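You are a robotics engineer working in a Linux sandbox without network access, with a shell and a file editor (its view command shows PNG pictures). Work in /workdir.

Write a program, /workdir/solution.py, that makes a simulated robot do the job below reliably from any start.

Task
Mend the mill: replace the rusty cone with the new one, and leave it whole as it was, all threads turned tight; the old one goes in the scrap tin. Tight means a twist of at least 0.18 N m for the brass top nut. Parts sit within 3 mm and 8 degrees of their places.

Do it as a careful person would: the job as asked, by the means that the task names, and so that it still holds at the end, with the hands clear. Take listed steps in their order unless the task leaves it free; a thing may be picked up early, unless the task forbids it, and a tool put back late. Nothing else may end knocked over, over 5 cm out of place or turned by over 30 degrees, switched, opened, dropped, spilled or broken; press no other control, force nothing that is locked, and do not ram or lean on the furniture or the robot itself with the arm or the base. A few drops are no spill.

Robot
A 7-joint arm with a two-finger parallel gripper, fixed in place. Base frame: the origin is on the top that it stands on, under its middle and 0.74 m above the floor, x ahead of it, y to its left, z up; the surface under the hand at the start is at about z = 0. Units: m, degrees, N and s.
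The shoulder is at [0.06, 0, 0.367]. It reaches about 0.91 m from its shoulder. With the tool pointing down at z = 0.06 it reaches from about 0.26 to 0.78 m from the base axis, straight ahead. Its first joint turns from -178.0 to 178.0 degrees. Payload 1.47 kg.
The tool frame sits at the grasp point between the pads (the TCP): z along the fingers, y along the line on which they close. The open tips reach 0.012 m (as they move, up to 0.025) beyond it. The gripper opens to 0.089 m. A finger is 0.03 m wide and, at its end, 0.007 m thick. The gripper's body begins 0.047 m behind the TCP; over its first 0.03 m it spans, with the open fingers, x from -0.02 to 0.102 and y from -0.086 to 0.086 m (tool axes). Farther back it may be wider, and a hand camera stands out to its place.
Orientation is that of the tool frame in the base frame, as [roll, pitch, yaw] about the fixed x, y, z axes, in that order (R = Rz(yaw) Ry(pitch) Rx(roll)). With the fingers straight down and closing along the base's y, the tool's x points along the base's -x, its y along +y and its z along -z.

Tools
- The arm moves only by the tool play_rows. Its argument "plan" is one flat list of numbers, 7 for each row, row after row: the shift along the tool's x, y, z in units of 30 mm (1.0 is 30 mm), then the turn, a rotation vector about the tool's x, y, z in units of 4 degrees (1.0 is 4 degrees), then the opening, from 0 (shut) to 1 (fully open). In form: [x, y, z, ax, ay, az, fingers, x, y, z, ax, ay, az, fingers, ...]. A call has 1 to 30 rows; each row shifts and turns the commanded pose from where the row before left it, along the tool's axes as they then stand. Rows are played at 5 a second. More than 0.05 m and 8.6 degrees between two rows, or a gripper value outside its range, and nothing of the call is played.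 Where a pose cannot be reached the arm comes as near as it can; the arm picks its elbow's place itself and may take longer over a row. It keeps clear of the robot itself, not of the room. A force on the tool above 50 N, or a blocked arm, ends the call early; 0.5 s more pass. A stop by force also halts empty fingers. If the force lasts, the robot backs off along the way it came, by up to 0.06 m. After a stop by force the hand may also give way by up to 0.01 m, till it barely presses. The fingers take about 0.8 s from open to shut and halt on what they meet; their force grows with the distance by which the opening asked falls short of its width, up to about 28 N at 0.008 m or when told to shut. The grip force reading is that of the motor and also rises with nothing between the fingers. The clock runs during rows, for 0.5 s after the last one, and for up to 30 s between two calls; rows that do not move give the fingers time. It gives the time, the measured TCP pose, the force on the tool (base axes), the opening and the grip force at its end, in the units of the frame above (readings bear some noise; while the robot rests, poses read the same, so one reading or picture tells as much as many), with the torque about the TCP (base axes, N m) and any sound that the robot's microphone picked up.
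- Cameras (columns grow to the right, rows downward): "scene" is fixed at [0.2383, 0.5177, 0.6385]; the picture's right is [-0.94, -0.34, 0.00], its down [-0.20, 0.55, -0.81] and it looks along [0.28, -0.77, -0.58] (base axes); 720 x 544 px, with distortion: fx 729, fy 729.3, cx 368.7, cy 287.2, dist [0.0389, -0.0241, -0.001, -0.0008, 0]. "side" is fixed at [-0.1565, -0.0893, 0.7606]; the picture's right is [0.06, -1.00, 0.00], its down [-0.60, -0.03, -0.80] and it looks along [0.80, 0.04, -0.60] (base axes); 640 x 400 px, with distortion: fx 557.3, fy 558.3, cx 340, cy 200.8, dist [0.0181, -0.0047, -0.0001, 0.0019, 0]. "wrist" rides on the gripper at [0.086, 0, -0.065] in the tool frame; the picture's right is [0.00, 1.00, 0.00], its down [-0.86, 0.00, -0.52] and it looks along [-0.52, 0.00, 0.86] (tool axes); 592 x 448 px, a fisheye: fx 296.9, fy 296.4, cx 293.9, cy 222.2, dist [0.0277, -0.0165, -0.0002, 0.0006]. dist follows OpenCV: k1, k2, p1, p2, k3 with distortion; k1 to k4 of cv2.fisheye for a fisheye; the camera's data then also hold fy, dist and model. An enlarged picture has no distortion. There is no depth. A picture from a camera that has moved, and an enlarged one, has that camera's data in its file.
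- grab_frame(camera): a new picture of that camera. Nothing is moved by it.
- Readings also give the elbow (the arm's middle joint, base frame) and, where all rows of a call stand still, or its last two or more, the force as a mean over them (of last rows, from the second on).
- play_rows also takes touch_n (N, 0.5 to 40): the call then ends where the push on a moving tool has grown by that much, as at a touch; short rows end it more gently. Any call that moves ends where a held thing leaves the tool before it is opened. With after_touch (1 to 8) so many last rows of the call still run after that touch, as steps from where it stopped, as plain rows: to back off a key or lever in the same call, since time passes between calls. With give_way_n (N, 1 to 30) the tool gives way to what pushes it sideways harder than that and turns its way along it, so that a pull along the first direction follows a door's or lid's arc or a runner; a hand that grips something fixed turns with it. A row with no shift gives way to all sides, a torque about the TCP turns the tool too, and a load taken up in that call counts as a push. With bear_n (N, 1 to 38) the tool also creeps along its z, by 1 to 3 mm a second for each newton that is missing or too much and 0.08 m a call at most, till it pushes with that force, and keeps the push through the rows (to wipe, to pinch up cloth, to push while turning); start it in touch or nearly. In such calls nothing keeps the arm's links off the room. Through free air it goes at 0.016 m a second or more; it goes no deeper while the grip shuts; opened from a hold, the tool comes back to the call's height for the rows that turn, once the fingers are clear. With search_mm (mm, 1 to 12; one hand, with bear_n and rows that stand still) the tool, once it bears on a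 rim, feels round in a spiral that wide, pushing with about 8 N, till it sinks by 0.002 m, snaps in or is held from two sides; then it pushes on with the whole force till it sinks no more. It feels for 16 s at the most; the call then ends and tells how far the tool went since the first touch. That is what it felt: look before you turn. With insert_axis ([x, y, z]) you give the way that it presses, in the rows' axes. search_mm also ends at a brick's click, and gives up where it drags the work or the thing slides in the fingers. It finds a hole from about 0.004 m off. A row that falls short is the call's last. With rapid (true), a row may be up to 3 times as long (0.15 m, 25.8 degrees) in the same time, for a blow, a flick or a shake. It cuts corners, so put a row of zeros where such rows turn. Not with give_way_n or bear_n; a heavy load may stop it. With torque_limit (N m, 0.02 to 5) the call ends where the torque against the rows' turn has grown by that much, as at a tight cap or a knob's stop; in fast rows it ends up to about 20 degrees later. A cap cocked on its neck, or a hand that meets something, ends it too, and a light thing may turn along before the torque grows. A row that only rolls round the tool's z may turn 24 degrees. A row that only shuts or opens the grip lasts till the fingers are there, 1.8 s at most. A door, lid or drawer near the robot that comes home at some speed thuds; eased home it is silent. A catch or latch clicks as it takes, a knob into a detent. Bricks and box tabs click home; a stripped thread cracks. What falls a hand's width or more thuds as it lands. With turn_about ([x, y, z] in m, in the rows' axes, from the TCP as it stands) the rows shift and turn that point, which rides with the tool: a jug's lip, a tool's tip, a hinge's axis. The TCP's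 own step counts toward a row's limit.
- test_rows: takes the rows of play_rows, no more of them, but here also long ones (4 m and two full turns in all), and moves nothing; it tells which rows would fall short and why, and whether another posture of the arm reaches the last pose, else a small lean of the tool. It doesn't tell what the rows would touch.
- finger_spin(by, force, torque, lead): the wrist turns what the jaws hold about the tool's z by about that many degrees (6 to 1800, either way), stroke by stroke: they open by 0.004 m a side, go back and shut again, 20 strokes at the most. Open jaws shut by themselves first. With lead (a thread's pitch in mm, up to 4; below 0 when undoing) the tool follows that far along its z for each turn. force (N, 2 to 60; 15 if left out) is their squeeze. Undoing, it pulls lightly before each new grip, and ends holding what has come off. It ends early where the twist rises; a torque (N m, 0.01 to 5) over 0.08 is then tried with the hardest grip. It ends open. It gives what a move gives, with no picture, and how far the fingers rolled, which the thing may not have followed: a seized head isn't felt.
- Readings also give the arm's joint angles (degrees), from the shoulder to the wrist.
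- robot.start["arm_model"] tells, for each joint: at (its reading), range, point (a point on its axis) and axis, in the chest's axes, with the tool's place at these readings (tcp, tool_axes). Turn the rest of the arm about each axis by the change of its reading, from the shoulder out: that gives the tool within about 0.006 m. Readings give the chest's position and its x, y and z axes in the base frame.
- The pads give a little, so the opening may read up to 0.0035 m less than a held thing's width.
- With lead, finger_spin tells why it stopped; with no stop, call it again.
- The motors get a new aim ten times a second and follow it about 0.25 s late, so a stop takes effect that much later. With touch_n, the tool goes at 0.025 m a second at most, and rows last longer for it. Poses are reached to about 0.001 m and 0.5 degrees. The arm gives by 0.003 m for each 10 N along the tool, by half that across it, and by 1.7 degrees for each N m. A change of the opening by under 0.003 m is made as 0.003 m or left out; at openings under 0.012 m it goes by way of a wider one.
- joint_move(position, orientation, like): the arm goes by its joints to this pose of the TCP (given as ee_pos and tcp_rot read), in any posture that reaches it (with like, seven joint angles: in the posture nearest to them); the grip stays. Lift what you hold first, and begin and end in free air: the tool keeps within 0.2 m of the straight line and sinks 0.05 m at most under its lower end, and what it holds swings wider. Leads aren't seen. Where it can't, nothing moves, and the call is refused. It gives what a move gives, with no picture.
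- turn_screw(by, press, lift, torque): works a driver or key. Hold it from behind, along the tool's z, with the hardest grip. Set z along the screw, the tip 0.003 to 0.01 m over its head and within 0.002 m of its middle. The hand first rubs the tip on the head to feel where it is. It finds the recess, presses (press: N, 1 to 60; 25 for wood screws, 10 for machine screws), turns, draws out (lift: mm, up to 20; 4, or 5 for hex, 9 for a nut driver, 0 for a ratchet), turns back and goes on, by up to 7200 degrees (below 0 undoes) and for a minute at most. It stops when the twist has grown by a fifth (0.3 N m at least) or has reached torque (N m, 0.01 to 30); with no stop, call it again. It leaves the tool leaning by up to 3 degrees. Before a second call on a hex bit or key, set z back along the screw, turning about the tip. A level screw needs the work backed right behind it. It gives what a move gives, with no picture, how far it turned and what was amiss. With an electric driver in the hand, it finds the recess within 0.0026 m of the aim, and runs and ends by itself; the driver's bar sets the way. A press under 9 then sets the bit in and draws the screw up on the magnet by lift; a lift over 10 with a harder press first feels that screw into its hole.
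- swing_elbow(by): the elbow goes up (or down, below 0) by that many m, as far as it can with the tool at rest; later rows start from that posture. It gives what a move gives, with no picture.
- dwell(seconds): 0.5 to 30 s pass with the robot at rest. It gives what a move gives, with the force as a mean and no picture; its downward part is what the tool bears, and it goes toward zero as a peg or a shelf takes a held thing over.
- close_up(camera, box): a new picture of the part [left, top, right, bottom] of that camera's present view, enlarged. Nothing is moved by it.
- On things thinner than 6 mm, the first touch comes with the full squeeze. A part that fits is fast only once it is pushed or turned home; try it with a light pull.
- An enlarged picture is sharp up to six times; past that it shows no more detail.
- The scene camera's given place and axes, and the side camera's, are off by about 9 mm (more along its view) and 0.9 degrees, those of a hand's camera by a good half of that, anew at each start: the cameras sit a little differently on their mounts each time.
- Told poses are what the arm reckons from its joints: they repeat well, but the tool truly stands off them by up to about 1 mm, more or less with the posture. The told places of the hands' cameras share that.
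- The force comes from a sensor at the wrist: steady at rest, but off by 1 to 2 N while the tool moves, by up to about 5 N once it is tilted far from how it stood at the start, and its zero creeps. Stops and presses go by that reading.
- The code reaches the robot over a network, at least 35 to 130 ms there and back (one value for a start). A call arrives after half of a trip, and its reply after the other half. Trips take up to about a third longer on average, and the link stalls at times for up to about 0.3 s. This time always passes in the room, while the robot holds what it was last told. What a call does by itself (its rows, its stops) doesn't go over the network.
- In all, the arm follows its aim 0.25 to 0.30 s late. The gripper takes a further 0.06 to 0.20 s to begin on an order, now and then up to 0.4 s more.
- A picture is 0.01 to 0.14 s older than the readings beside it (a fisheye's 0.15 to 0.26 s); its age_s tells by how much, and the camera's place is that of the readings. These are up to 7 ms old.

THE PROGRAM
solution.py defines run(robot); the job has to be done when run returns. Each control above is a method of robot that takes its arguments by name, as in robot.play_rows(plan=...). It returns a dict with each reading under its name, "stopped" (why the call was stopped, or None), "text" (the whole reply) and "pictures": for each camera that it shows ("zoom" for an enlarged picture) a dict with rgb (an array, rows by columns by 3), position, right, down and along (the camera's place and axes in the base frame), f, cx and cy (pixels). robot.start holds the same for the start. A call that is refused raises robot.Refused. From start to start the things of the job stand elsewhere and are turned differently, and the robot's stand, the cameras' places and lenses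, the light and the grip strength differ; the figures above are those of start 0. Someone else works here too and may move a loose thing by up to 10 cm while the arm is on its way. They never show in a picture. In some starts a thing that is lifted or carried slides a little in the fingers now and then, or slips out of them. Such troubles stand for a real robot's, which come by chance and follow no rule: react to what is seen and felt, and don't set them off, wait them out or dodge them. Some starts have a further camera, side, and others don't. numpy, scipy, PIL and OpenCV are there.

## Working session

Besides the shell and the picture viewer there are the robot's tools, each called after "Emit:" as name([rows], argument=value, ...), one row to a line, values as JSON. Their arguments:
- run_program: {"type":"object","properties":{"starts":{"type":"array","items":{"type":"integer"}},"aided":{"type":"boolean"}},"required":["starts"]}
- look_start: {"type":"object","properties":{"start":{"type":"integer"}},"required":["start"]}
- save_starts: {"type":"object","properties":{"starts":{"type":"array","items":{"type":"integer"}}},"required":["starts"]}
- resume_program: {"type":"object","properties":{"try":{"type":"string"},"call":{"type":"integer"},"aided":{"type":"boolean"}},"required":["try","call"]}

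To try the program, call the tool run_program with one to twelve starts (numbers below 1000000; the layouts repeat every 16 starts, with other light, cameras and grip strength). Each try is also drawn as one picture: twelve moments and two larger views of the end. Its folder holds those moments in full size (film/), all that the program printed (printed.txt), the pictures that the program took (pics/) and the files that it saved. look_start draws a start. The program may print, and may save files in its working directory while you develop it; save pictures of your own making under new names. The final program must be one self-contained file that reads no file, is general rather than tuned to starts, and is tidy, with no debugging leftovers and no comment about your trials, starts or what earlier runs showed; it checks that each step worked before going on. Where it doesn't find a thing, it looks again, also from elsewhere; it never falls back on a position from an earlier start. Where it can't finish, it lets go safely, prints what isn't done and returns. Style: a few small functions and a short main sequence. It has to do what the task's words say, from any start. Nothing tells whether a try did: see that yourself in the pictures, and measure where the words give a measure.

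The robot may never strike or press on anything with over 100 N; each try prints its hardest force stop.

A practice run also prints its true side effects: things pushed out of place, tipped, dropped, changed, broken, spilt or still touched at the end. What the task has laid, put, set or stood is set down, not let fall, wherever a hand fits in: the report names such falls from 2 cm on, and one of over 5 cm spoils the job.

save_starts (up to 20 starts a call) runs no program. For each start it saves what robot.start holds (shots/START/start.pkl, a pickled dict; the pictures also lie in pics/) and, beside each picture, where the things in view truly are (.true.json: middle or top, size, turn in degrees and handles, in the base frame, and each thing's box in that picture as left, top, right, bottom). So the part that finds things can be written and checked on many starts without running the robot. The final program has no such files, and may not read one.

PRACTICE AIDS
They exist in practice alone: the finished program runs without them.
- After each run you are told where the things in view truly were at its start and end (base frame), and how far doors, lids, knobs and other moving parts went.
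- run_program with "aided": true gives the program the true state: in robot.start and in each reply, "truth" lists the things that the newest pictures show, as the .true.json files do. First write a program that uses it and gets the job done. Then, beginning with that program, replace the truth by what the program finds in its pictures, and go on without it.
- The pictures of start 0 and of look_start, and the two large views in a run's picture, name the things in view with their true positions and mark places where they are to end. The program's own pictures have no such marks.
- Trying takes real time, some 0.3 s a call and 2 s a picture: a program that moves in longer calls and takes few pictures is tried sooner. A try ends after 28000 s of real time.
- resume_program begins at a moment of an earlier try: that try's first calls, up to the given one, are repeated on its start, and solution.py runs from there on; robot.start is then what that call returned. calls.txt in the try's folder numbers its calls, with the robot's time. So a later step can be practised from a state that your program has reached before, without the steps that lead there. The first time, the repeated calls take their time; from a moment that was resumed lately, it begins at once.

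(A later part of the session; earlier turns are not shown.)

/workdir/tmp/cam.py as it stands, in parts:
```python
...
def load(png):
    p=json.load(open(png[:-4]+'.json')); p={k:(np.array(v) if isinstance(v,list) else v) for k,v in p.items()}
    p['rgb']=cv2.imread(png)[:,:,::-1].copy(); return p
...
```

Emit:
run_program(starts=[0,1,2,3], aided=true)

```text
start 0: the program ran to its end; ended at 262 s after 51 calls; force stops 1, the hardest at 96 N; side effects: mill body is still touched; picture: runs/010_start0/film.png
truly, at the start (base frame, m): pimento mill middle [0.551, -0.008, 0.081], turned -97.0 degrees; new cone middle [0.508, -0.229, 0.026], turned -17.0 degrees; mill crank middle [0.547, -0.041, 0.155], turned -97.0 degrees; brass top nut middle [0.551, -0.008, 0.161], turned -97.0 degrees; rusty cone middle [0.551, -0.008, 0.112], turned -97.0 degrees; scrap tin top [0.401, -0.154, 0.004], turned -44.0 degrees; wooden pusher middle [0.33, -0.026, 0.035], turned -45.0 degrees; thumb nut middle [0.317, 0.054, 0.012], turned -45.0 degrees; crank grip middle [0.346, 0.134, 0.023], turned -45.0 degrees; grater drum middle [0.409, 0.185, 0.046], turned -45.0 degrees; grater crank middle [0.423, 0.084, 0.016], turned 45.0 degrees; thumb nut middle [0.273, 0.01, 0.012], turned -45.0 degrees; lock pin middle [0.25, 0.073, 0.009], turned -45.0 degrees; scrap tin middle [0.401, -0.154, 0.011], turned -44.0 degrees; green grater base middle [0.265, 0.258, 0.023], turned -45.0 degrees
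truly, at the end (base frame, m): pimento mill middle [0.578, 0.112, 0.091], turned -98.0 degrees; new cone middle [0.508, -0.229, 0.026], turned -17.0 degrees; mill crank middle [0.585, 0.161, 0.153], turned 81.0 degrees; brass top nut middle [0.605, -0.214, 0.011], turned -167.0 degrees; rusty cone middle [0.579, 0.119, 0.122], turned -87.0 degrees; scrap tin top [0.401, -0.154, 0.004], turned -44.0 degrees; grater crank middle [0.423, 0.084, 0.016], turned 45.0 degrees; pimento mill leaflet middle [0.776, 0.148, 0.133], turned -45.0 degrees; grater drum middle [0.409, 0.185, 0.046], turned -45.0 degrees; crank grip middle [0.346, 0.134, 0.023], turned -45.0 degrees; wooden pusher middle [0.33, -0.026, 0.035], turned -45.0 degrees; thumb nut middle [0.317, 0.054, 0.012], turned -45.0 degrees; scrap tin middle [0.401, -0.154, 0.011], turned -44.0 degrees; thumb nut middle [0.273, 0.01, 0.012], turned -45.0 degrees; lock pin middle [0.25, 0.073, 0.009], turned -45.0 degrees; green grater base middle [0.265, 0.258, 0.023], turned -45.0 degrees
 Tz -0.01 w 0.0255 28.1 j7 -175.5 
   REL brass top nut [-1.  0. 14.] 1 t 235.5
39 play_r [0.6049, -0.2133, 0.215] y13.0 e [-10.3  34.2   0. ] [-0.1  0.3 -0.9] F [0.4, 0.3, -0.9] Tz -0.01 w 0.0255 28.1 j7 -175.2 
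   REL brass top nut [-1.  0. 13.] 1 t 238.6
40 play_r [0.6041, -0.2146, 0.0447] y13.0 e [-11.1  32.9  -0.3] [-0.2  0.3 -0.9] F [0.8, 0.3, -0.6] Tz -0.02 w 0.0255 27.5 j7 -175.3 
   REL brass top nut [-1. -1. 18.] 0 t 240.9
41 play_r touch_n=3 [0.6042, -0.214, 0.0279] y13.1 e [0. 0. 0.] [0. 0. 0.] F [0.3, 0.2, -0.1] Tz 0.0 w 0.0255 27.9 j7 -175.2 stopped in row 1: the force on the tool changed by as much as was asked; the commanded pose now lies on the row's line, as far along as the tool got
   REL brass top nut [-1. -0. 17.] 0 t 242.6
42 play_r [0.6042, -0.214, 0.0279] y13.1 e [0. 0. 0.] [0. 0. 0.] F [0.2, 0.1, -0.3] Tz 0.0 w 0.0452 0.1 j7 -175.2 
   # brass top nut [0.605, -0.214, 0.011] -167.0 0 [0.0, 0.021]
43 play_r [0.6049, -0.2177, 0.0488] y13.1 e [ -10.3   29.8 -171.2] [0. 0. 0.] F [0.4, 0.1, 0.0] Tz -0.01 w 0.0452 0.1 j7 -175.5 
44 play_r [0.5737, -0.1018, 0.0496] y-132.3 e [  -9.4   25.9 -170.4] [ 0.2 -0.2 -0.3] F [-1.9, -5.3, 0.9] Tz 0.22 w 0.0452 0.1 j7 -13.7 
45 play_r [0.5416, 0.014, 0.0491] y81.6 e [  -9.4   22.  -170.9] [ 0.4 -0.7 -1.4] F [-3.8, -12.2, 1.9] Tz -0.33 w 0.0447 0.0 j7 148.6 
47 play_r [0.551, 0.0203, 0.0427] y80.4 e [0. 0. 0.] [0. 0. 0.] F [-0.2, -0.8, -1.0] Tz -0.03 w 0.0452 0.2 j7 149.9 stopped in row 3: the force on the tool passed its limit at 96 N (the readings are from after the stop); the commanded pose is now the measured one
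48 play_r [0.5488, 0.0105, 0.0411] y79.3 e [-2.2 -9.8 -1.6] [-0.1  0.3 -1.1] F [-10.6, -14.4, 2.2] Tz -0.17 w 0.004 25.7 j7 150.0 
49 play_r [0.5712, 0.0445, 0.1209] y80.0 e [0. 0. 0.] [0. 0. 0.] F [-0.9, -4.2, -2.6] Tz 0.03 w 0.0 22.8 j7 151.4 stopped in row 10: the held thing left the tool; the commanded pose is now the measured one
   REL mill crank [-116.    6.  -34.] 20 t 259.5
   > clock: 259.5 | joints allow a turn about the tool's z of: [20.0, -320.0] | stops so far: 1, the hardest at 96 N | stopped in row 10: the held thing left the tool; the commanded pose is now the measured one
50 dwell seconds=2 [0.5713, 0.0446, 0.121] y80.0 e [0. 0. 0.] [0. 0. 0.] F [-0.9, -4.2, -2.6] Tz 0.03 w 0.0 22.8 j7 151.4 
DROP mill crank {'name': 'mill crank', 'centre': [0.585, 0.161, 0.153], 'size': [0.09, 0.024, 0.034], 'yaw': 81.0, 'tilt': 20, 'foot_top_z': [0.121, 0.185]} [0.5713 0.0446 0.121 ]

start 1: the program ran to its end; ended at 534 s after 120 calls; force stops 1, the hardest at 50 N; side effects: none; picture: runs/010_start1/film.png
truly, at the start (base frame, m): pimento mill middle [0.301, -0.66, 0.081], turned -132.0 degrees; new cone middle [0.255, -0.43, 0.026], turned 149.0 degrees; mill crank middle [0.28, -0.685, 0.155], turned -132.0 degrees; brass top nut middle [0.301, -0.66, 0.161], turned -132.0 degrees; rusty cone middle [0.301, -0.66, 0.112], turned -132.0 degrees; scrap tin top [0.132, -0.532, 0.004], turned -95.0 degrees; coconut grater leaflet middle [0.584, -0.07, 0.133], turned -90.0 degrees; grater drum middle [0.37, -0.258, 0.046], turned -90.0 degrees; green grater base middle [0.32, -0.105, 0.023], turned -90.0 degrees; crank grip middle [0.29, -0.25, 0.023], turned -90.0 degrees; grater crank middle [0.308, -0.34, 0.016], turned 0.0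 degrees; thumb nut middle [0.212, -0.286, 0.012], turned -90.0 degrees; lock pin middle [0.178, -0.225, 0.009], turned -90.0 degrees
truly, at the end (base frame, m): pimento mill middle [0.292, -0.654, 0.081], turned -138.0 degrees; new cone middle [0.161, -0.42, 0.026], turned 146.0 degrees; mill crank middle [0.325, -0.654, 0.127], turned -1.0 degrees; brass top nut middle [0.292, -0.654, 0.161], turned -94.0 degrees; rusty cone middle [0.132, -0.532, 0.03], turned -132.0 degrees; scrap tin top [0.132, -0.532, 0.004], turned -95.0 degrees; scrap tin middle [0.132, -0.532, 0.011], turned -95.0 degrees; pimento mill leaflet middle [0.556, -0.529, 0.133], turned -88.0 degrees; wooden pusher middle [0.165, -0.352, 0.035], turned -90.0 degrees; grater crank middle [0.308, -0.34, 0.016], turned 0.0 degrees; thumb nut middle [0.212, -0.286, 0.012], turned -90.0 degrees
8.0
114 play_r touch_n=6 [0.2925, -0.654, 0.1831] y49.6 e [0. 0. 0.] [0. 0. 0.] F [0.1, 0.0, 0.5] Tz 0.0 w 0.0259 28.1 j7 56.2 stopped in row 2: the force on the tool changed by as much as was asked; the commanded pose now lies on the row's line, as far along as the tool got
   REL brass top nut [ 1. -1. 14.] 0 t 349.8
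115 play_r bear_n=8 search_mm=3 [0.2921, -0.654, 0.1827] y48.1 e [0. 0. 0.] [0. 0. 0.] F [8.7, -0.7, 7.0] Tz 0.03 w 0.0259 27.7 j7 56.6 
   > clock: 367.2 | mean force: [0.67, 0.19, 7.35] | joints allow a turn about the tool's z of: [130.0, -250.0] | the tool went since the first touch: [-0.0006, -0.0001, -0.0009] | stops so far: 1, the hardest at 50 N
   # brass top nut [0.292, -0.656, 0.169] -96.0 0 [0.158, 0.18]
116 finger by=900 force=30 lead=1.25 torque=0.3 [0.2907, -0.6542, 0.18] y48.2 e [0. 0. 0.] [0. 0. 0.] F [0.2, 0.4, 0.2] Tz -0.01 w 0.039 0.0 j7 52.5 
   > clock: 431.0 | mean force: [0.16, 0.21, 0.24] | stops so far: 1, the hardest at 50 N | fingers rolled: 900.0 | strokes: 7
   # mill crank [0.325, -0.654, 0.127] -1.0 0 [0.11, 0.144]
   # brass top nut [0.292, -0.654, 0.166] 84.0 0 [0.155, 0.176]
117 finger by=900 force=30 lead=1.25 torque=0.3 [0.2909, -0.654, 0.1784] y47.8 e [0. 0. 0.] [0. 0. 0.] F [0.2, 0.3, 0.1] Tz -0.01 w 0.039 0.1 j7 52.0 
   > clock: 495.0 | mean force: [0.2, 0.22, 0.13] | stops so far: 1, the hardest at 50 N | fingers rolled: 900.0 | strokes: 7
   # mill crank [0.325, -0.654, 0.127] -1.0 0 [0.11, 0.144]
   # brass top nut [0.292, -0.654, 0.163] -97.0 0 [0.152, 0.173]
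118 finger by=900 force=30 lead=1.25 torque=0.3 [0.2908, -0.6538, 0.1787] y86.2 e [0. 0. 0.] [0. 0. 0.] F [0.1, 0.3, 0.1] Tz -0.02 w 0.039 0.0 j7 15.8 the twist at the wrist rose to the torque asked for
   > clock: 532.4 | mean force: [0.12, 0.28, 0.14] | stops so far: 1, the hardest at 50 N | fingers rolled: 360.0 | strokes: 5 | stopped: the twist at the wrist rose to the torque asked for
   # mill crank [0.325, -0.654, 0.127] -1.0 0 [0.11, 0.144]
   # brass top nut [0.292, -0.654, 0.161] -94.0 0 [0.151, 0.172]
119 play_r [0.2902, -0.6536, 0.2384] y86.2 e [-0.6  0.2 -0.3] [ 0.   0.1 -0. ] F [0.2, 0.0, 0.1] Tz -0.02 w 0.0451 0.1 j7 16.6 
   # pimento mill [0.292, -0.654, 0.081] -138.0 0 [0.0, 0.161]
   # new cone [0.161, -0.42, 0.026] 146.0 0 [0.0, 0.052]
   # mill crank [0.325, -0.654, 0.127] -1.0 0 [0.11, 0.144]
   # brass top nut [0.292, -0.654, 0.161] -94.0 0 [0.151, 0.172]
   # rusty cone [0.132, -0.532, 0.03] -132.0 0 [0.004, 0.056]
END

start 2: the program ran to its end; ended at 349 s after 77 calls; force stops 0; side effects: none; picture: runs/010_start2/film.png
truly, at the start (base frame, m): pimento mill middle [0.341, -0.596, 0.081], turned -136.0 degrees; new cone middle [0.289, -0.347, 0.026], turned 111.0 degrees; mill crank middle [0.318, -0.618, 0.155], turned -136.0 degrees; brass top nut middle [0.341, -0.596, 0.161], turned -136.0 degrees; rusty cone middle [0.341, -0.596, 0.112], turned -136.0 degrees; scrap tin top [0.1, -0.584, 0.004], turned -17.0 degrees; wooden pusher middle [0.165, -0.302, 0.035], turned -90.0 degrees; thumb nut middle [0.212, -0.236, 0.012], turned -90.0 degrees; crank grip middle [0.29, -0.2, 0.023], turned -90.0 degrees; grater drum middle [0.37, -0.208, 0.046], turned -90.0 degrees; grater crank middle [0.308, -0.29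, 0.016], turned 0.0 degrees; thumb nut middle [0.15, -0.236, 0.012], turned -90.0 degrees; lock pin middle [0.179, -0.175, 0.009], turned -90.0 degrees; green grater base middle [0.32, -0.055, 0.023], turned -90.0 degrees
truly, at the end (base frame, m): pimento mill middle [0.341, -0.596, 0.081], turned -136.0 degrees; new cone middle [0.324, -0.382, 0.012], turned 25.0 degrees; mill crank middle [0.356, -0.451, 0.017], turned -136.0 degrees; brass top nut middle [0.221, -0.471, 0.011], turned -110.0 degrees; rusty cone middle [0.1, -0.584, 0.03], turned -136.0 degrees; scrap tin top [0.1, -0.584, 0.004], turned -17.0 degrees; grater crank middle [0.308, -0.29, 0.016], turned 0.0 degrees; wooden pusher middle [0.165, -0.302, 0.035], turned -90.0 degrees; grater drum middle [0.37, -0.208, 0.046], turned -90.0 degrees; thumb nut middle [0.212, -0.236, 0.012], turned -90.0 degrees; crank grip middle [0.29, -0.2, 0.023], turned -90.0 degrees; thumb nut middle [0.15, -0.236, 0.012], turned -90.0 degrees; lock pin middle [0.179, -0.175, 0.009], turned -90.0 degrees; pimento mill leaflet middle [0.56, -0.479, 0.133], turned -95.0 degrees; green grater base middle [0.32, -0.055, 0.023], turned -90.0 degrees; scrap tin middle [0.1, -0.584, 0.011], turned -17.0 degrees
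 j7 63.9 
61 play_r [0.3413, -0.5958, 0.1613] y44.3 e [0.3 0.2 1.3] [-0.1  0.1  0.1] F [0.0, 0.1, -1.6] Tz 0.01 w 0.0172 28.4 j7 64.1 
   REL rusty cone [-0. -1. 25.] 0 t 328.6
62 play_r [0.3407, -0.5954, 0.2409] y44.2 e [-0.3  0.6  0.9] [0. 0. 0.] F [0.0, 0.2, -1.2] Tz 0.01 w 0.0172 27.5 j7 64.9 
   REL rusty cone [-0.  0. 26.] 0 t 329.7
64 play_r [0.1009, -0.5829, 0.2405] y44.3 e [0.9 1.1 0.5] [-0.1 -0.1  0.1] F [0.3, 0.3, -1.4] Tz 0.01 w 0.0172 28.0 j7 41.6 
   REL rusty cone [ 0. -0. 28.] 0 t 331.9
66 play_r [0.1004, -0.5842, 0.0811] y44.2 e [ 0.4 -0.2  1.1] [-0.2 -0.1 -0. ] F [0.1, 0.0, -1.0] Tz 0.01 w 0.0172 27.8 j7 38.0 
   REL rusty cone [-1. -0. 28.] 0 t 333.4
67 play_r touch_n=3 [0.0999, -0.5839, 0.0582] y44.2 e [0. 0. 0.] [0. 0. 0.] F [-0.2, -0.3, -0.4] Tz 0.01 w 0.0172 28.0 j7 37.3 stopped in row 2: the force on the tool changed by as much as was asked; the commanded pose now lies on the row's line, as far along as the tool got
   REL rusty cone [-0. -0. 28.] 0 t 335.3
68 play_r [0.0999, -0.5839, 0.0582] y44.3 e [0. 0. 0.] [-0.  -0.   0.1] F [0.0, 0.2, -0.6] Tz 0.01 w 0.0398 0.1 j7 37.3 
   # rusty cone [0.1, -0.584, 0.03] -136.0 0 [0.004, 0.056]
69 play_r [0.1001, -0.5836, 0.2203] y44.2 e [0.1 0.4 0.3] [0. 0. 0.] F [0.0, 0.2, -0.6] Tz 0.01 w 0.0398 0.0 j7 41.1 
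70 play_r [0.2897, -0.3463, 0.2202] y44.2 e [0.7 0.7 0.2] [-0.1  0.1 -0. ] F [-0.1, -0.3, -0.5] Tz 0.02 w 0.0398 0.1 j7 79.9 
71 play_r [0.2889, -0.3468, 0.1113] y44.2 e [-0.1  0.2 -0.7] [0. 0. 0.] F [0.0, 0.3, -0.3] Tz 0.01 w 0.0398 0.1 j7 73.7 
73 play_r [0.2896, -0.347, 0.0511] y44.2 e [0.6 0.  0.1] [0. 0. 0.] F [-0.1, 0.2, -0.2] Tz 0.01 w 0.0398 0.1 j7 69.4 
74 play_r [0.2895, -0.347, 0.0511] y44.2 e [0.5 0.  0.1] [0. 0. 0.] F [-0.2, 0.2, -0.3] Tz 0.0 w 0.0175 28.1 j7 69.4 
75 play_r [0.2887, -0.3467, 0.1887] y44.2 e [0. 0. 0.] [0. 0. 0.] F [-0.2, 0.3, -0.7] Tz 0.01 w 0.0 23.0 j7 78.2 stopped in row 4: the held thing left the tool; the commanded pose is now the measured one
   REL new cone [ -1. -50. 177.] 97 t 346.3
   > clock: 346.3 | joints allow a turn about the tool's z of: [90.0, -250.0] | stopped in row 4: the held thing left the tool; the commanded pose is now the measured one
76 dwell seconds=2 [0.2889, -0.3469, 0.1887] y44.2 e [0. 0. 0.] [0. 0. 0.] F [0.1, 0.0, -0.6] Tz 0.01 w 0.0 22.9 j7 78.1 
DROP new cone {'name': 'new cone', 'centre': [0.324, -0.382, 0.012], 'size': [0.032, 0.03, 0.052], 'yaw': 25.0, 'tilt': 97, 'foot_top_z': [-0.011, 0.034]} [ 0.2889 -0.3469  0.1887]

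start 3: the program ran to its end; ended at 545 s after 114 calls; force stops 0; side effects: none; picture: runs/010_start3/film.png
truly, at the start (base frame, m): pimento mill middle [0.227, -0.411, 0.081], turned -101.0 degrees; new cone middle [0.152, -0.544, 0.026], turned 88.0 degrees; mill crank middle [0.221, -0.444, 0.155], turned -101.0 degrees; brass top nut middle [0.227, -0.411, 0.161], turned -101.0 degrees; rusty cone middle [0.227, -0.411, 0.112], turned -101.0 degrees; scrap tin top [0.319, -0.578, 0.004], turned -114.0 degrees; wooden pusher middle [0.165, -0.252, 0.035], turned -90.0 degrees; grater crank middle [0.308, -0.24, 0.016], turned 0.0 degrees; thumb nut middle [0.212, -0.186, 0.012], turned -90.0 degrees; grater drum middle [0.37, -0.158, 0.046], turned -90.0 degrees; crank grip middle [0.29, -0.15, 0.023], turned -90.0 degrees; thumb nut middle [0.15, -0.186, 0.012], turned -90.0 degrees; pimento mill leaflet middle [0.56, -0.437, 0.133], turned -94.0 degrees; scrap tin middle [0.319, -0.578, 0.011], turned -114.0 degrees
truly, at the end (base frame, m): pimento mill middle [0.227, -0.411, 0.081], turned -99.0 degrees; new cone middle [0.226, -0.411, 0.112], turned 80.0 degrees; mill crank middle [0.219, -0.442, 0.155], turned -104.0 degrees; brass top nut middle [0.227, -0.411, 0.161], turned 101.0 degrees; rusty cone middle [0.32, -0.577, 0.03], turned -100.0 degrees; scrap tin top [0.319, -0.578, 0.004], turned -114.0 degrees; wooden pusher middle [0.165, -0.252, 0.035], turned -90.0 degrees; grater crank middle [0.308, -0.24, 0.016], turned 0.0 degrees; scrap tin middle [0.319, -0.578, 0.011], turned -114.0 degrees; thumb nut middle [0.212, -0.186, 0.012], turned -90.0 degrees; thumb nut middle [0.15, -0.186, 0.012], turned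 -90.0 degrees; crank grip middle [0.29, -0.15, 0.023], turned -90.0 degrees; grater drum middle [0.37, -0.158, 0.046], turned -90.0 degrees; pimento mill leaflet middle [0.56, -0.437, 0.133], turned -94.0 degrees; lock pin middle [0.179, -0.125, 0.009], turned -90.0 degrees
 0.6] Tz 0.0 w 0.0257 28.0 j7 24.5 stopped in row 2: the force on the tool changed by as much as was asked; the commanded pose now lies on the row's line, as far along as the tool got
   REL brass top nut [-1. -1. 15.] 0 t 368.1
109 play_r bear_n=8 search_mm=3 [0.2258, -0.4116, 0.1835] y77.7 e [0. 0. 0.] [0. 0. 0.] F [-0.8, 0.0, 0.9] Tz 0.0 w 0.0257 27.9 j7 26.7 stopped in row 5: it sank and bears again, or is held from two sides; the commanded pose is now the measured one
   > clock: 379.8 | mean force: [0.26, -0.57, 7.02] | joints allow a turn about the tool's z of: [180.0, -200.0] | the tool went since the first touch: [0.0001, 0.0005, -0.0003] | stopped in row 5: it sank and bears again, or is held from two sides; the commanded pose is now the measured one
   # brass top nut [0.227, -0.411, 0.169] 113.0 0 [0.158, 0.179]
110 finger by=900 force=30 lead=1.25 torque=0.3 [0.2259, -0.4098, 0.1804] y77.4 e [0. 0. 0.] [0. 0. 0.] F [-0.5, 0.2, 0.1] Tz 0.0 w 0.0392 0.0 j7 24.9 
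   > clock: 441.7 | mean force: [-0.55, 0.15, 0.18] | fingers rolled: 900.0 | strokes: 7
   # mill crank [0.221, -0.444, 0.152] -100.0 7 [0.129, 0.175]
   # brass top nut [0.227, -0.411, 0.166] -67.0 0 [0.155, 0.176]
111 finger by=900 force=30 lead=1.25 torque=0.3 [0.2255, -0.4105, 0.1778] y76.4 e [0. 0. 0.] [0. 0. 0.] F [-0.1, 0.4, 0.3] Tz 0.01 w 0.0392 0.0 j7 24.5 
   > clock: 505.5 | mean force: [-0.02, 0.58, 0.38] | fingers rolled: 900.0 | strokes: 7
   # mill crank [0.219, -0.443, 0.154] -103.0 3 [0.134, 0.173]
   # brass top nut [0.227, -0.411, 0.163] 112.0 0 [0.152, 0.173]
112 finger by=900 force=30 lead=1.25 torque=0.3 [0.2258, -0.4102, 0.1776] y97.4 e [0. 0. 0.] [0. 0. 0.] F [-0.5, 0.4, 0.4] Tz 0.01 w 0.0392 0.0 j7 4.9 the twist at the wrist rose to the torque asked for
   > clock: 543.5 | mean force: [-0.42, 0.25, 0.43] | fingers rolled: 393.0 | strokes: 5 | stopped: the twist at the wrist rose to the torque asked for
   # mill crank [0.219, -0.442, 0.155] -104.0 0 [0.138, 0.172]
   # brass top nut [0.227, -0.411, 0.161] 101.0 0 [0.151, 0.172]
113 play_r [0.2248, -0.4098, 0.2378] y97.4 e [-1.   0.4  0.2] [-0.4 -0.2  0. ] F [-0.4, 0.1, 0.5] Tz 0.01 w 0.0451 0.0 j7 12.3 
   # pimento mill [0.227, -0.411, 0.081] -99.0 0 [0.0, 0.161]
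   # new cone [0.226, -0.411, 0.112] 80.0 0 [0.086, 0.138]
   # mill crank [0.219, -0.442, 0.155] -104.0 0 [0.138, 0.172]
   # brass top nut [0.227, -0.411, 0.161] 101.0 0 [0.151, 0.172]
   # rusty cone [0.32, -0.577, 0.03] -100.0 0 [0.004, 0.056]
END
```

```bash
cd /workdir; for s in 0 1 2 3; do echo == $s; grep -h 'REL\|MOVED\|DROP' runs/010_start$s/printed.txt | sed 's/   REL //; s/brass top //; s/mill crank/crank/; s/  */ /g' | cut -c1-60 | tr '\n' ';'; echo; done; grep -n -B3 -A3 'limit' runs/010_start1/printed.txt | cut -c1-200 | head -20; sed -n 25,50p runs/010_start0/printed.txt | cut -c1-170 | grep -v '#'
```

```text
== 0
nut [-1. 0. 14.] 1 t 235.5;nut [-1. 0. 13.] 1 t 238.6;nut [-1. -1. 18.] 0 t 240.9;nut [-1. -0. 17.] 0 t 242.6;crank [-116. 6. -34.] 20 t 259.5;DROP crank {'name': 'mill crank', 'centre': [0.585, 0.161, 0;
== 1
nut [-1. 1. 10.] 1 t 217.0;nut [-1. 1. 10.] 1 t 220.0;nut [-1. 1. 9.] 1 t 222.4;nut [-1. 1. 9.] 1 t 224.2;crank [-18. -29. 16.] 7 t 239.6;crank [-19. -29. 17.] 7 t 242.0;crank [-19. -29. 17.] 7 t 243.6;crank [-18. -28. 16.] 5 t 245.0;rusty cone [ 0. -0. 25.] 0 t 254.6;rusty cone [ 0. -0. 25.] 0 t 256.5;rusty cone [ 0. -0. 26.] 0 t 258.4;rusty cone [ 1. -1. 26.] 0 t 260.6;rusty cone [ 1. -0. 25.] 0 t 262.6;MOVED new cone [ 0.255 -0.43 ] [ 0.199 -0.423];MOVED new cone [ 0.199 -0.423] [ 0.163 -0.418];new cone [ 23. 31. 214.] 0 t 278.3;new cone [-86. 265. 213.] 0 t 280.6;new cone [-89. 276. 212.] 0 t 281.8;new cone [-89. 276. 151.] 0 t 285.3;crank [-21. -27. 15.] 0 t 306.3;crank [-21. -27. 15.] 0 t 308.9;crank [-21. -27. 15.] 0 t 310.1;crank [-21. -26. 15.] 0 t 313.4;nut [ 1. -1. 15.] 0 t 344.5;nut [ 1. -1. 15.] 1 t 346.8;nut [ 1. -1. 14.] 1 t 348.0;nut [ 1. -1. 14.] 0 t 349.8;
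== 2
nut [-0. 0. 17.] 1 t 291.9;nut [ 0. 0. 17.] 1 t 294.5;nut [-1. 0. 17.] 1 t 296.3;nut [ 0. 0. 16.] 0 t 298.0;crank [34. -1. 6.] 7 t 314.0;crank [34. -0. 6.] 7 t 315.9;crank [34. -0. 7.] 7 t 317.4;crank [33. 0. 5.] 5 t 319.2;rusty cone [-0. -1. 25.] 0 t 328.6;rusty cone [-0. 0. 26.] 0 t 329.7;rusty cone [ 0. -0. 28.] 0 t 331.9;rusty cone [-1. -0. 28.] 0 t 333.4;rusty cone [-0. -0. 28.] 0 t 335.3;new cone [ -1. -50. 177.] 97 t 346.3;DROP new cone {'name': 'new cone', 'centre': [0.324, -0.382,;
== 3
nut [-0. -0. 11.] 1 t 259.2;nut [-0. -1. 11.] 1 t 260.9;nut [ 0. -1. 11.] 1 t 262.7;nut [ 0. 0. 10.] 1 t 264.6;crank [34. -1. 6.] 7 t 273.6;crank [34. -1. 7.] 7 t 275.3;crank [34. -1. 7.] 9 t 276.8;crank [35. -1. 6.] 6 t 278.7;rusty cone [-0. 0. 26.] 0 t 287.7;rusty cone [-1. -0. 26.] 0 t 288.7;rusty cone [-1. -1. 25.] 0 t 290.5;rusty cone [ 0. 0. 25.] 0 t 292.3;rusty cone [-0. -1. 25.] 0 t 294.2;new cone [-1. -0. 25.] 0 t 304.8;new cone [-1. -1. 25.] 0 t 306.5;new cone [-0. -1. 25.] 0 t 307.8;new cone [-1. 0. 25.] 0 t 313.0;crank [33. -1. 8.] 0 t 339.9;crank [33. -1. 8.] 0 t 341.8;crank [33. -0. 8.] 0 t 343.1;crank [33. -0. 8.] 0 t 346.0;nut [-1. -0. 15.] 0 t 362.8;nut [-1. -0. 15.] 0 t 364.6;nut [-0. -1. 14.] 0 t 366.0;nut [-1. -1. 15.] 0 t 368.1;
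99-89 play_r [0.3803, -0.5103, 0.2189] y48.2 e [-0.1 -0.5 -1.1] [-0.3 -0.  -0. ] F [0.1, 0.0, 0.2] Tz -0.01 w 0.0448 0.0 j7 72.0 
100-90 play_r [0.3799, -0.5112, 0.0717] y48.2 e [-0.5 -1.4 -1.3] [-0.3 -0.  -0. ] F [0.1, 0.2, 0.0] Tz -0.01 w 0.0448 0.0 j7 71.7 
101-92 play_r [0.3828, -0.5141, 0.0283] y48.3 e [ 2.4 -4.3  3.3] [-0.8 -0.6  0.1] F [0.8, 0.1, 6.8] Tz 0.02 w 0.0454 1.2 j7 71.0 
102:93 play_r [0.3818, -0.5154, 0.0311] y48.3 e [0. 0. 0.] [0. 0. 0.] F [-0.2, 0.6, 0.9] Tz 0.02 w 0.024 27.7 j7 70.8 stopped in row 1: the force on the tool passed its limit at 50 N (the readings are
103-94 play_r [0.3807, -0.5101, 0.2103] y48.3 e [ 0.3 -0.3  0.3] [-0.   0.1  0. ] F [0.2, 0.1, -0.3] Tz -0.01 w 0.024 27.8 j7 71.3 
104-   REL mill crank [-21. -27.  15.] 0 t 306.3
105-95 play_r [0.3016, -0.6588, 0.2112] y48.3 e [0.6 1.2 1.2] [-0.1  0.1  0. ] F [0.1, 0.0, -0.6] Tz -0.02 w 0.024 27.9 j7 59.5 
35 finger by=-900 force=30 lead=-0.3 [0.552, -0.0085, 0.1811] y13.4 e [0. 0. 0.] [0. 0. 0.] F [0.4, -0.1, -0.1] Tz -0.01 w 0.0393 0.1 j7 -175.4 
   > clock: 175.6 | mean force: [0.51, -0.05, -0.13] | fingers rolled: -830.0 | strokes: 6
36 finger by=-900 force=30 lead=-0.3 [0.5507, -0.009, 0.1874] y13.9 e [0. 0. 0.] [0. 0. 0.] F [0.3, 0.4, -0.8] Tz -0.01 w 0.0255 28.0 j7 -175.8 it has come off its thread
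   > clock: 234.7 | fingers rolled: -720.0 | strokes: 5 | stopped: it has come off its thread and is still held
37 play_r [0.5513, -0.0075, 0.2158] y14.0 e [0.3 0.5 0.8] [-0.  -0.   0.1] F [0.7, 0.1, -0.8] Tz -0.01 w 0.0255 28.1 j7 -175.5 
   REL brass top nut [-1.  0. 14.] 1 t 235.5
39 play_r [0.6049, -0.2133, 0.215] y13.0 e [-10.3  34.2   0. ] [-0.1  0.3 -0.9] F [0.4, 0.3, -0.9] Tz -0.01 w 0.0255 28.1 j7 -175.2 
   REL brass top nut [-1.  0. 13.] 1 t 238.6
40 play_r [0.6041, -0.2146, 0.0447] y13.0 e [-11.1  32.9  -0.3] [-0.2  0.3 -0.9] F [0.8, 0.3, -0.6] Tz -0.02 w 0.0255 27.5 j7 -175.3 
   REL brass top nut [-1. -1. 18.] 0 t 240.9
41 play_r touch_n=3 [0.6042, -0.214, 0.0279] y13.1 e [0. 0. 0.] [0. 0. 0.] F [0.3, 0.2, -0.1] Tz 0.0 w 0.0255 27.9 j7 -175.2 stopped in row 1: the force on the tool chang
   REL brass top nut [-1. -0. 17.] 0 t 242.6
42 play_r [0.6042, -0.214, 0.0279] y13.1 e [0. 0. 0.] [0. 0. 0.] F [0.2, 0.1, -0.3] Tz 0.0 w 0.0452 0.1 j7 -175.2 
43 play_r [0.6049, -0.2177, 0.0488] y13.1 e [ -10.3   29.8 -171.2] [0. 0. 0.] F [0.4, 0.1, 0.0] Tz -0.01 w 0.0452 0.1 j7 -175.5 
44 play_r [0.5737, -0.1018, 0.0496] y-132.3 e [  -9.4   25.9 -170.4] [ 0.2 -0.2 -0.3] F [-1.9, -5.3, 0.9] Tz 0.22 w 0.0452 0.1 j7 -13.7 
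45 play_r [0.5416, 0.014, 0.0491] y81.6 e [  -9.4   22.  -170.9] [ 0.4 -0.7 -1.4] F [-3.8, -12.2, 1.9] Tz -0.33 w 0.0447 0.0 j7 148.6 
47 play_r [0.551, 0.0203, 0.0427] y80.4 e [0. 0. 0.] [0. 0. 0.] F [-0.2, -0.8, -1.0] Tz -0.03 w 0.0452 0.2 j7 149.9 stopped in row 3: the force on the tool passed its lim
48 play_r [0.5488, 0.0105, 0.0411] y79.3 e [-2.2 -9.8 -1.6] [-0.1  0.3 -1.1] F [-10.6, -14.4, 2.2] Tz -0.17 w 0.004 25.7 j7 150.0 
49 play_r [0.5712, 0.0445, 0.1209] y80.0 e [0. 0. 0.] [0. 0. 0.] F [-0.9, -4.2, -2.6] Tz 0.03 w 0.0 22.8 j7 151.4 stopped in row 10: the held thing left the tool; the com
   REL mill crank [-116.    6.  -34.] 20 t 259.5
   > clock: 259.5 | joints allow a turn about the tool's z of: [20.0, -320.0] | stops so far: 1, the hardest at 96 N | stopped in row 10: the held thing left the tool; th
```

```bash
cd /workdir
grep -n -A4 'finger by=-' runs/010_start1/printed.txt | cut -c1-170 | grep -v '>' ; sed -n 50,66p runs/010_start1/printed.txt | cut -c1-150; cat > tmp/logm.py <<'E'
import pickle, sys, cv2, numpy as np
def logm(items, cols, W, out='/workdir/tmp/a.png'):
    ims=[]
    for lab,rgb in items:
        im=cv2.resize(rgb[:,:,::-1],(W,int(W*rgb.shape[0]/rgb.shape[1])),interpolation=cv2.INTER_AREA).copy(); cv2.putText(im,lab,(4,14),0,0.45,(0,255,0),1); ims.append(im)
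    H=max(i.shape[0] for i in ims); ims=[np.pad(i,((0,H-i.shape[0]),(0,0),(0,0))) for i in ims]
    while len(ims)%cols: ims.append(ims[0]*0)
    cv2.imwrite(out,np.vstack([np.hstack(ims[i:i+cols]) for i in range(0,len(ims),cols)]))
if __name__=='__main__':
    L=pickle.load(open(f'/workdir/runs/{sys.argv[1]}/log.pkl','rb'))
    sel=eval(sys.argv[4]) if len(sys.argv)>4 else range(len(L))
    logm([(f"{i} {L[i]['tag']}",L[i]['pic']['rgb']) for i in sel if i<len(L)],int(sys.argv[2]),int(sys.argv[3]))
E
python3 tmp/logm.py 010_start1 7 280
```

```text
21:34 finger by=-900 force=30 lead=-0.3 [0.301, -0.66, 0.1741] y-133.2 e [0. 0. 0.] [0. 0. 0.] F [-0.2, 0.0, -0.1] Tz 0.0 w 0.0387 0.0 j7 -114.7 
23-   # mill crank [0.335, -0.665, 0.152] -9.0 7 [0.13, 0.174]
24-   # brass top nut [0.301, -0.66, 0.165] 48.0 0 [0.154, 0.175]
25:35 finger by=-900 force=30 lead=-0.3 [0.3011, -0.6598, 0.1772] y-82.8 e [0. 0. 0.] [0. 0. 0.] F [0.0, 0.1, 0.2] Tz -0.01 w 0.0387 0.1 j7 -162.6 
27-   # mill crank [0.335, -0.666, 0.152] -9.0 8 [0.129, 0.175]
28-   # brass top nut [0.302, -0.66, 0.167] 98.0 0 [0.157, 0.178]
29:36 finger by=-900 force=30 lead=-0.3 [0.3008, -0.659, 0.184] y-82.5 e [0. 0. 0.] [0. 0. 0.] F [0.2, 0.2, -0.5] Tz -0.01 w 0.0256 28.1 j7 -162.9 it has come off its thr
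31-   # mill crank [0.335, -0.666, 0.152] -9.0 8 [0.129, 0.175]
32-   # brass top nut [0.302, -0.66, 0.174] -82.0 1 [0.164, 0.185]
33-37 play_r [0.3007, -0.66, 0.214] y-82.5 e [-0.3  0.  -1. ] [-0.2  0.1 -0. ] F [0.2, 0.0, -0.2] Tz -0.01 w 0.0256 28.3 j7 -163.3 
51 play_r [0.3806, -0.5102, 0.2098] y48.2 e [ 0.6 -0.2 -0.2] [-0.1 -0.2  0.2] F [0.0, 0.1, -0.5] Tz -0.01 w 0.0243 28.4 j7 73.6 
   REL mill crank [-19. -29.  17.] 7 t 242.0
52 play_r [0.3804, -0.5102, 0.0502] y48.2 e [ 0.4 -0.2  0.2] [-0.1 -0.2  0.2] F [0.2, 0.1, -0.6] Tz -0.01 w 0.0243 27.5 j7 73.7 
   REL mill crank [-19. -29.  17.] 7 t 243.6
53 play_r touch_n=3 [0.3805, -0.5097, 0.0366] y48.2 e [0. 0. 0.] [0. 0. 0.] F [0.1, 0.1, -0.5] Tz -0.01 w 0.0243 27.9 j7 73.5 stopped in row 1: the fo
   REL mill crank [-18. -28.  16.] 5 t 245.0
54 play_r [0.3809, -0.5104, 0.0377] y48.2 e [ 0.4 -0.7  1.1] [0.1 0.1 0. ] F [0.0, 0.1, 0.3] Tz -0.01 w 0.0451 0.1 j7 73.5 
   # mill crank [0.413, -0.515, 0.017] -9.0 0 [0.0, 0.034]
55 play_r [0.38, -0.5096, 0.2203] y48.2 e [0.  0.4 0.3] [0.1 0.1 0. ] F [-0.1, 0.1, -0.2] Tz -0.02 w 0.0451 0.1 j7 72.9 
56 play_r [0.3011, -0.66, 0.2207] y48.1 e [0.1 0.  0.7] [-0.   0.1 -0.1] F [0.1, 0.0, 0.2] Tz -0.01 w 0.0451 0.0 j7 61.0 
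58 play_r [0.3007, -0.6589, 0.1373] y48.1 e [-0.3  1.1  0.3] [-0.   0.1 -0.1] F [0.1, 0.0, 0.3] Tz -0.01 w 0.039 0.1 j7 60.7 
59 play_r [0.3007, -0.6589, 0.1374] y48.1 e [-0.3  1.1  0.4] [-0.   0.1 -0.1] F [0.3, 0.0, 0.4] Tz 0.0 w 0.0173 27.9 j7 60.7 
60 play_r [0.3011, -0.6587, 0.1601] y48.1 e [0.1 1.3 0.1] [-0.   0.1 -0.1] F [0.4, -0.9, -1.2] Tz -0.02 w 0.0173 27.7 j7 60.6 
   REL rusty cone [ 0. -0. 25.] 0 t 254.6
61 play_r [0.301, -0.6589, 0.2393] y48.1 e [ 0.   1.1 -0.7] [-0.   0.1 -0.1] F [0.2, 0.0, -0.5] Tz -0.01 w 0.0173 27.8 j7 60.7 
   REL rusty cone [ 0. -0. 25.] 0 t 256.5
63 play_r [0.1322, -0.5306, 0.2397] y48.1 e [ 0.2  1.4 -0.3] [-0.1  0.1 -0.1] F [0.5, -0.2, -0.5] Tz -0.01 w 0.0173 28.0 j7 47.9 
```

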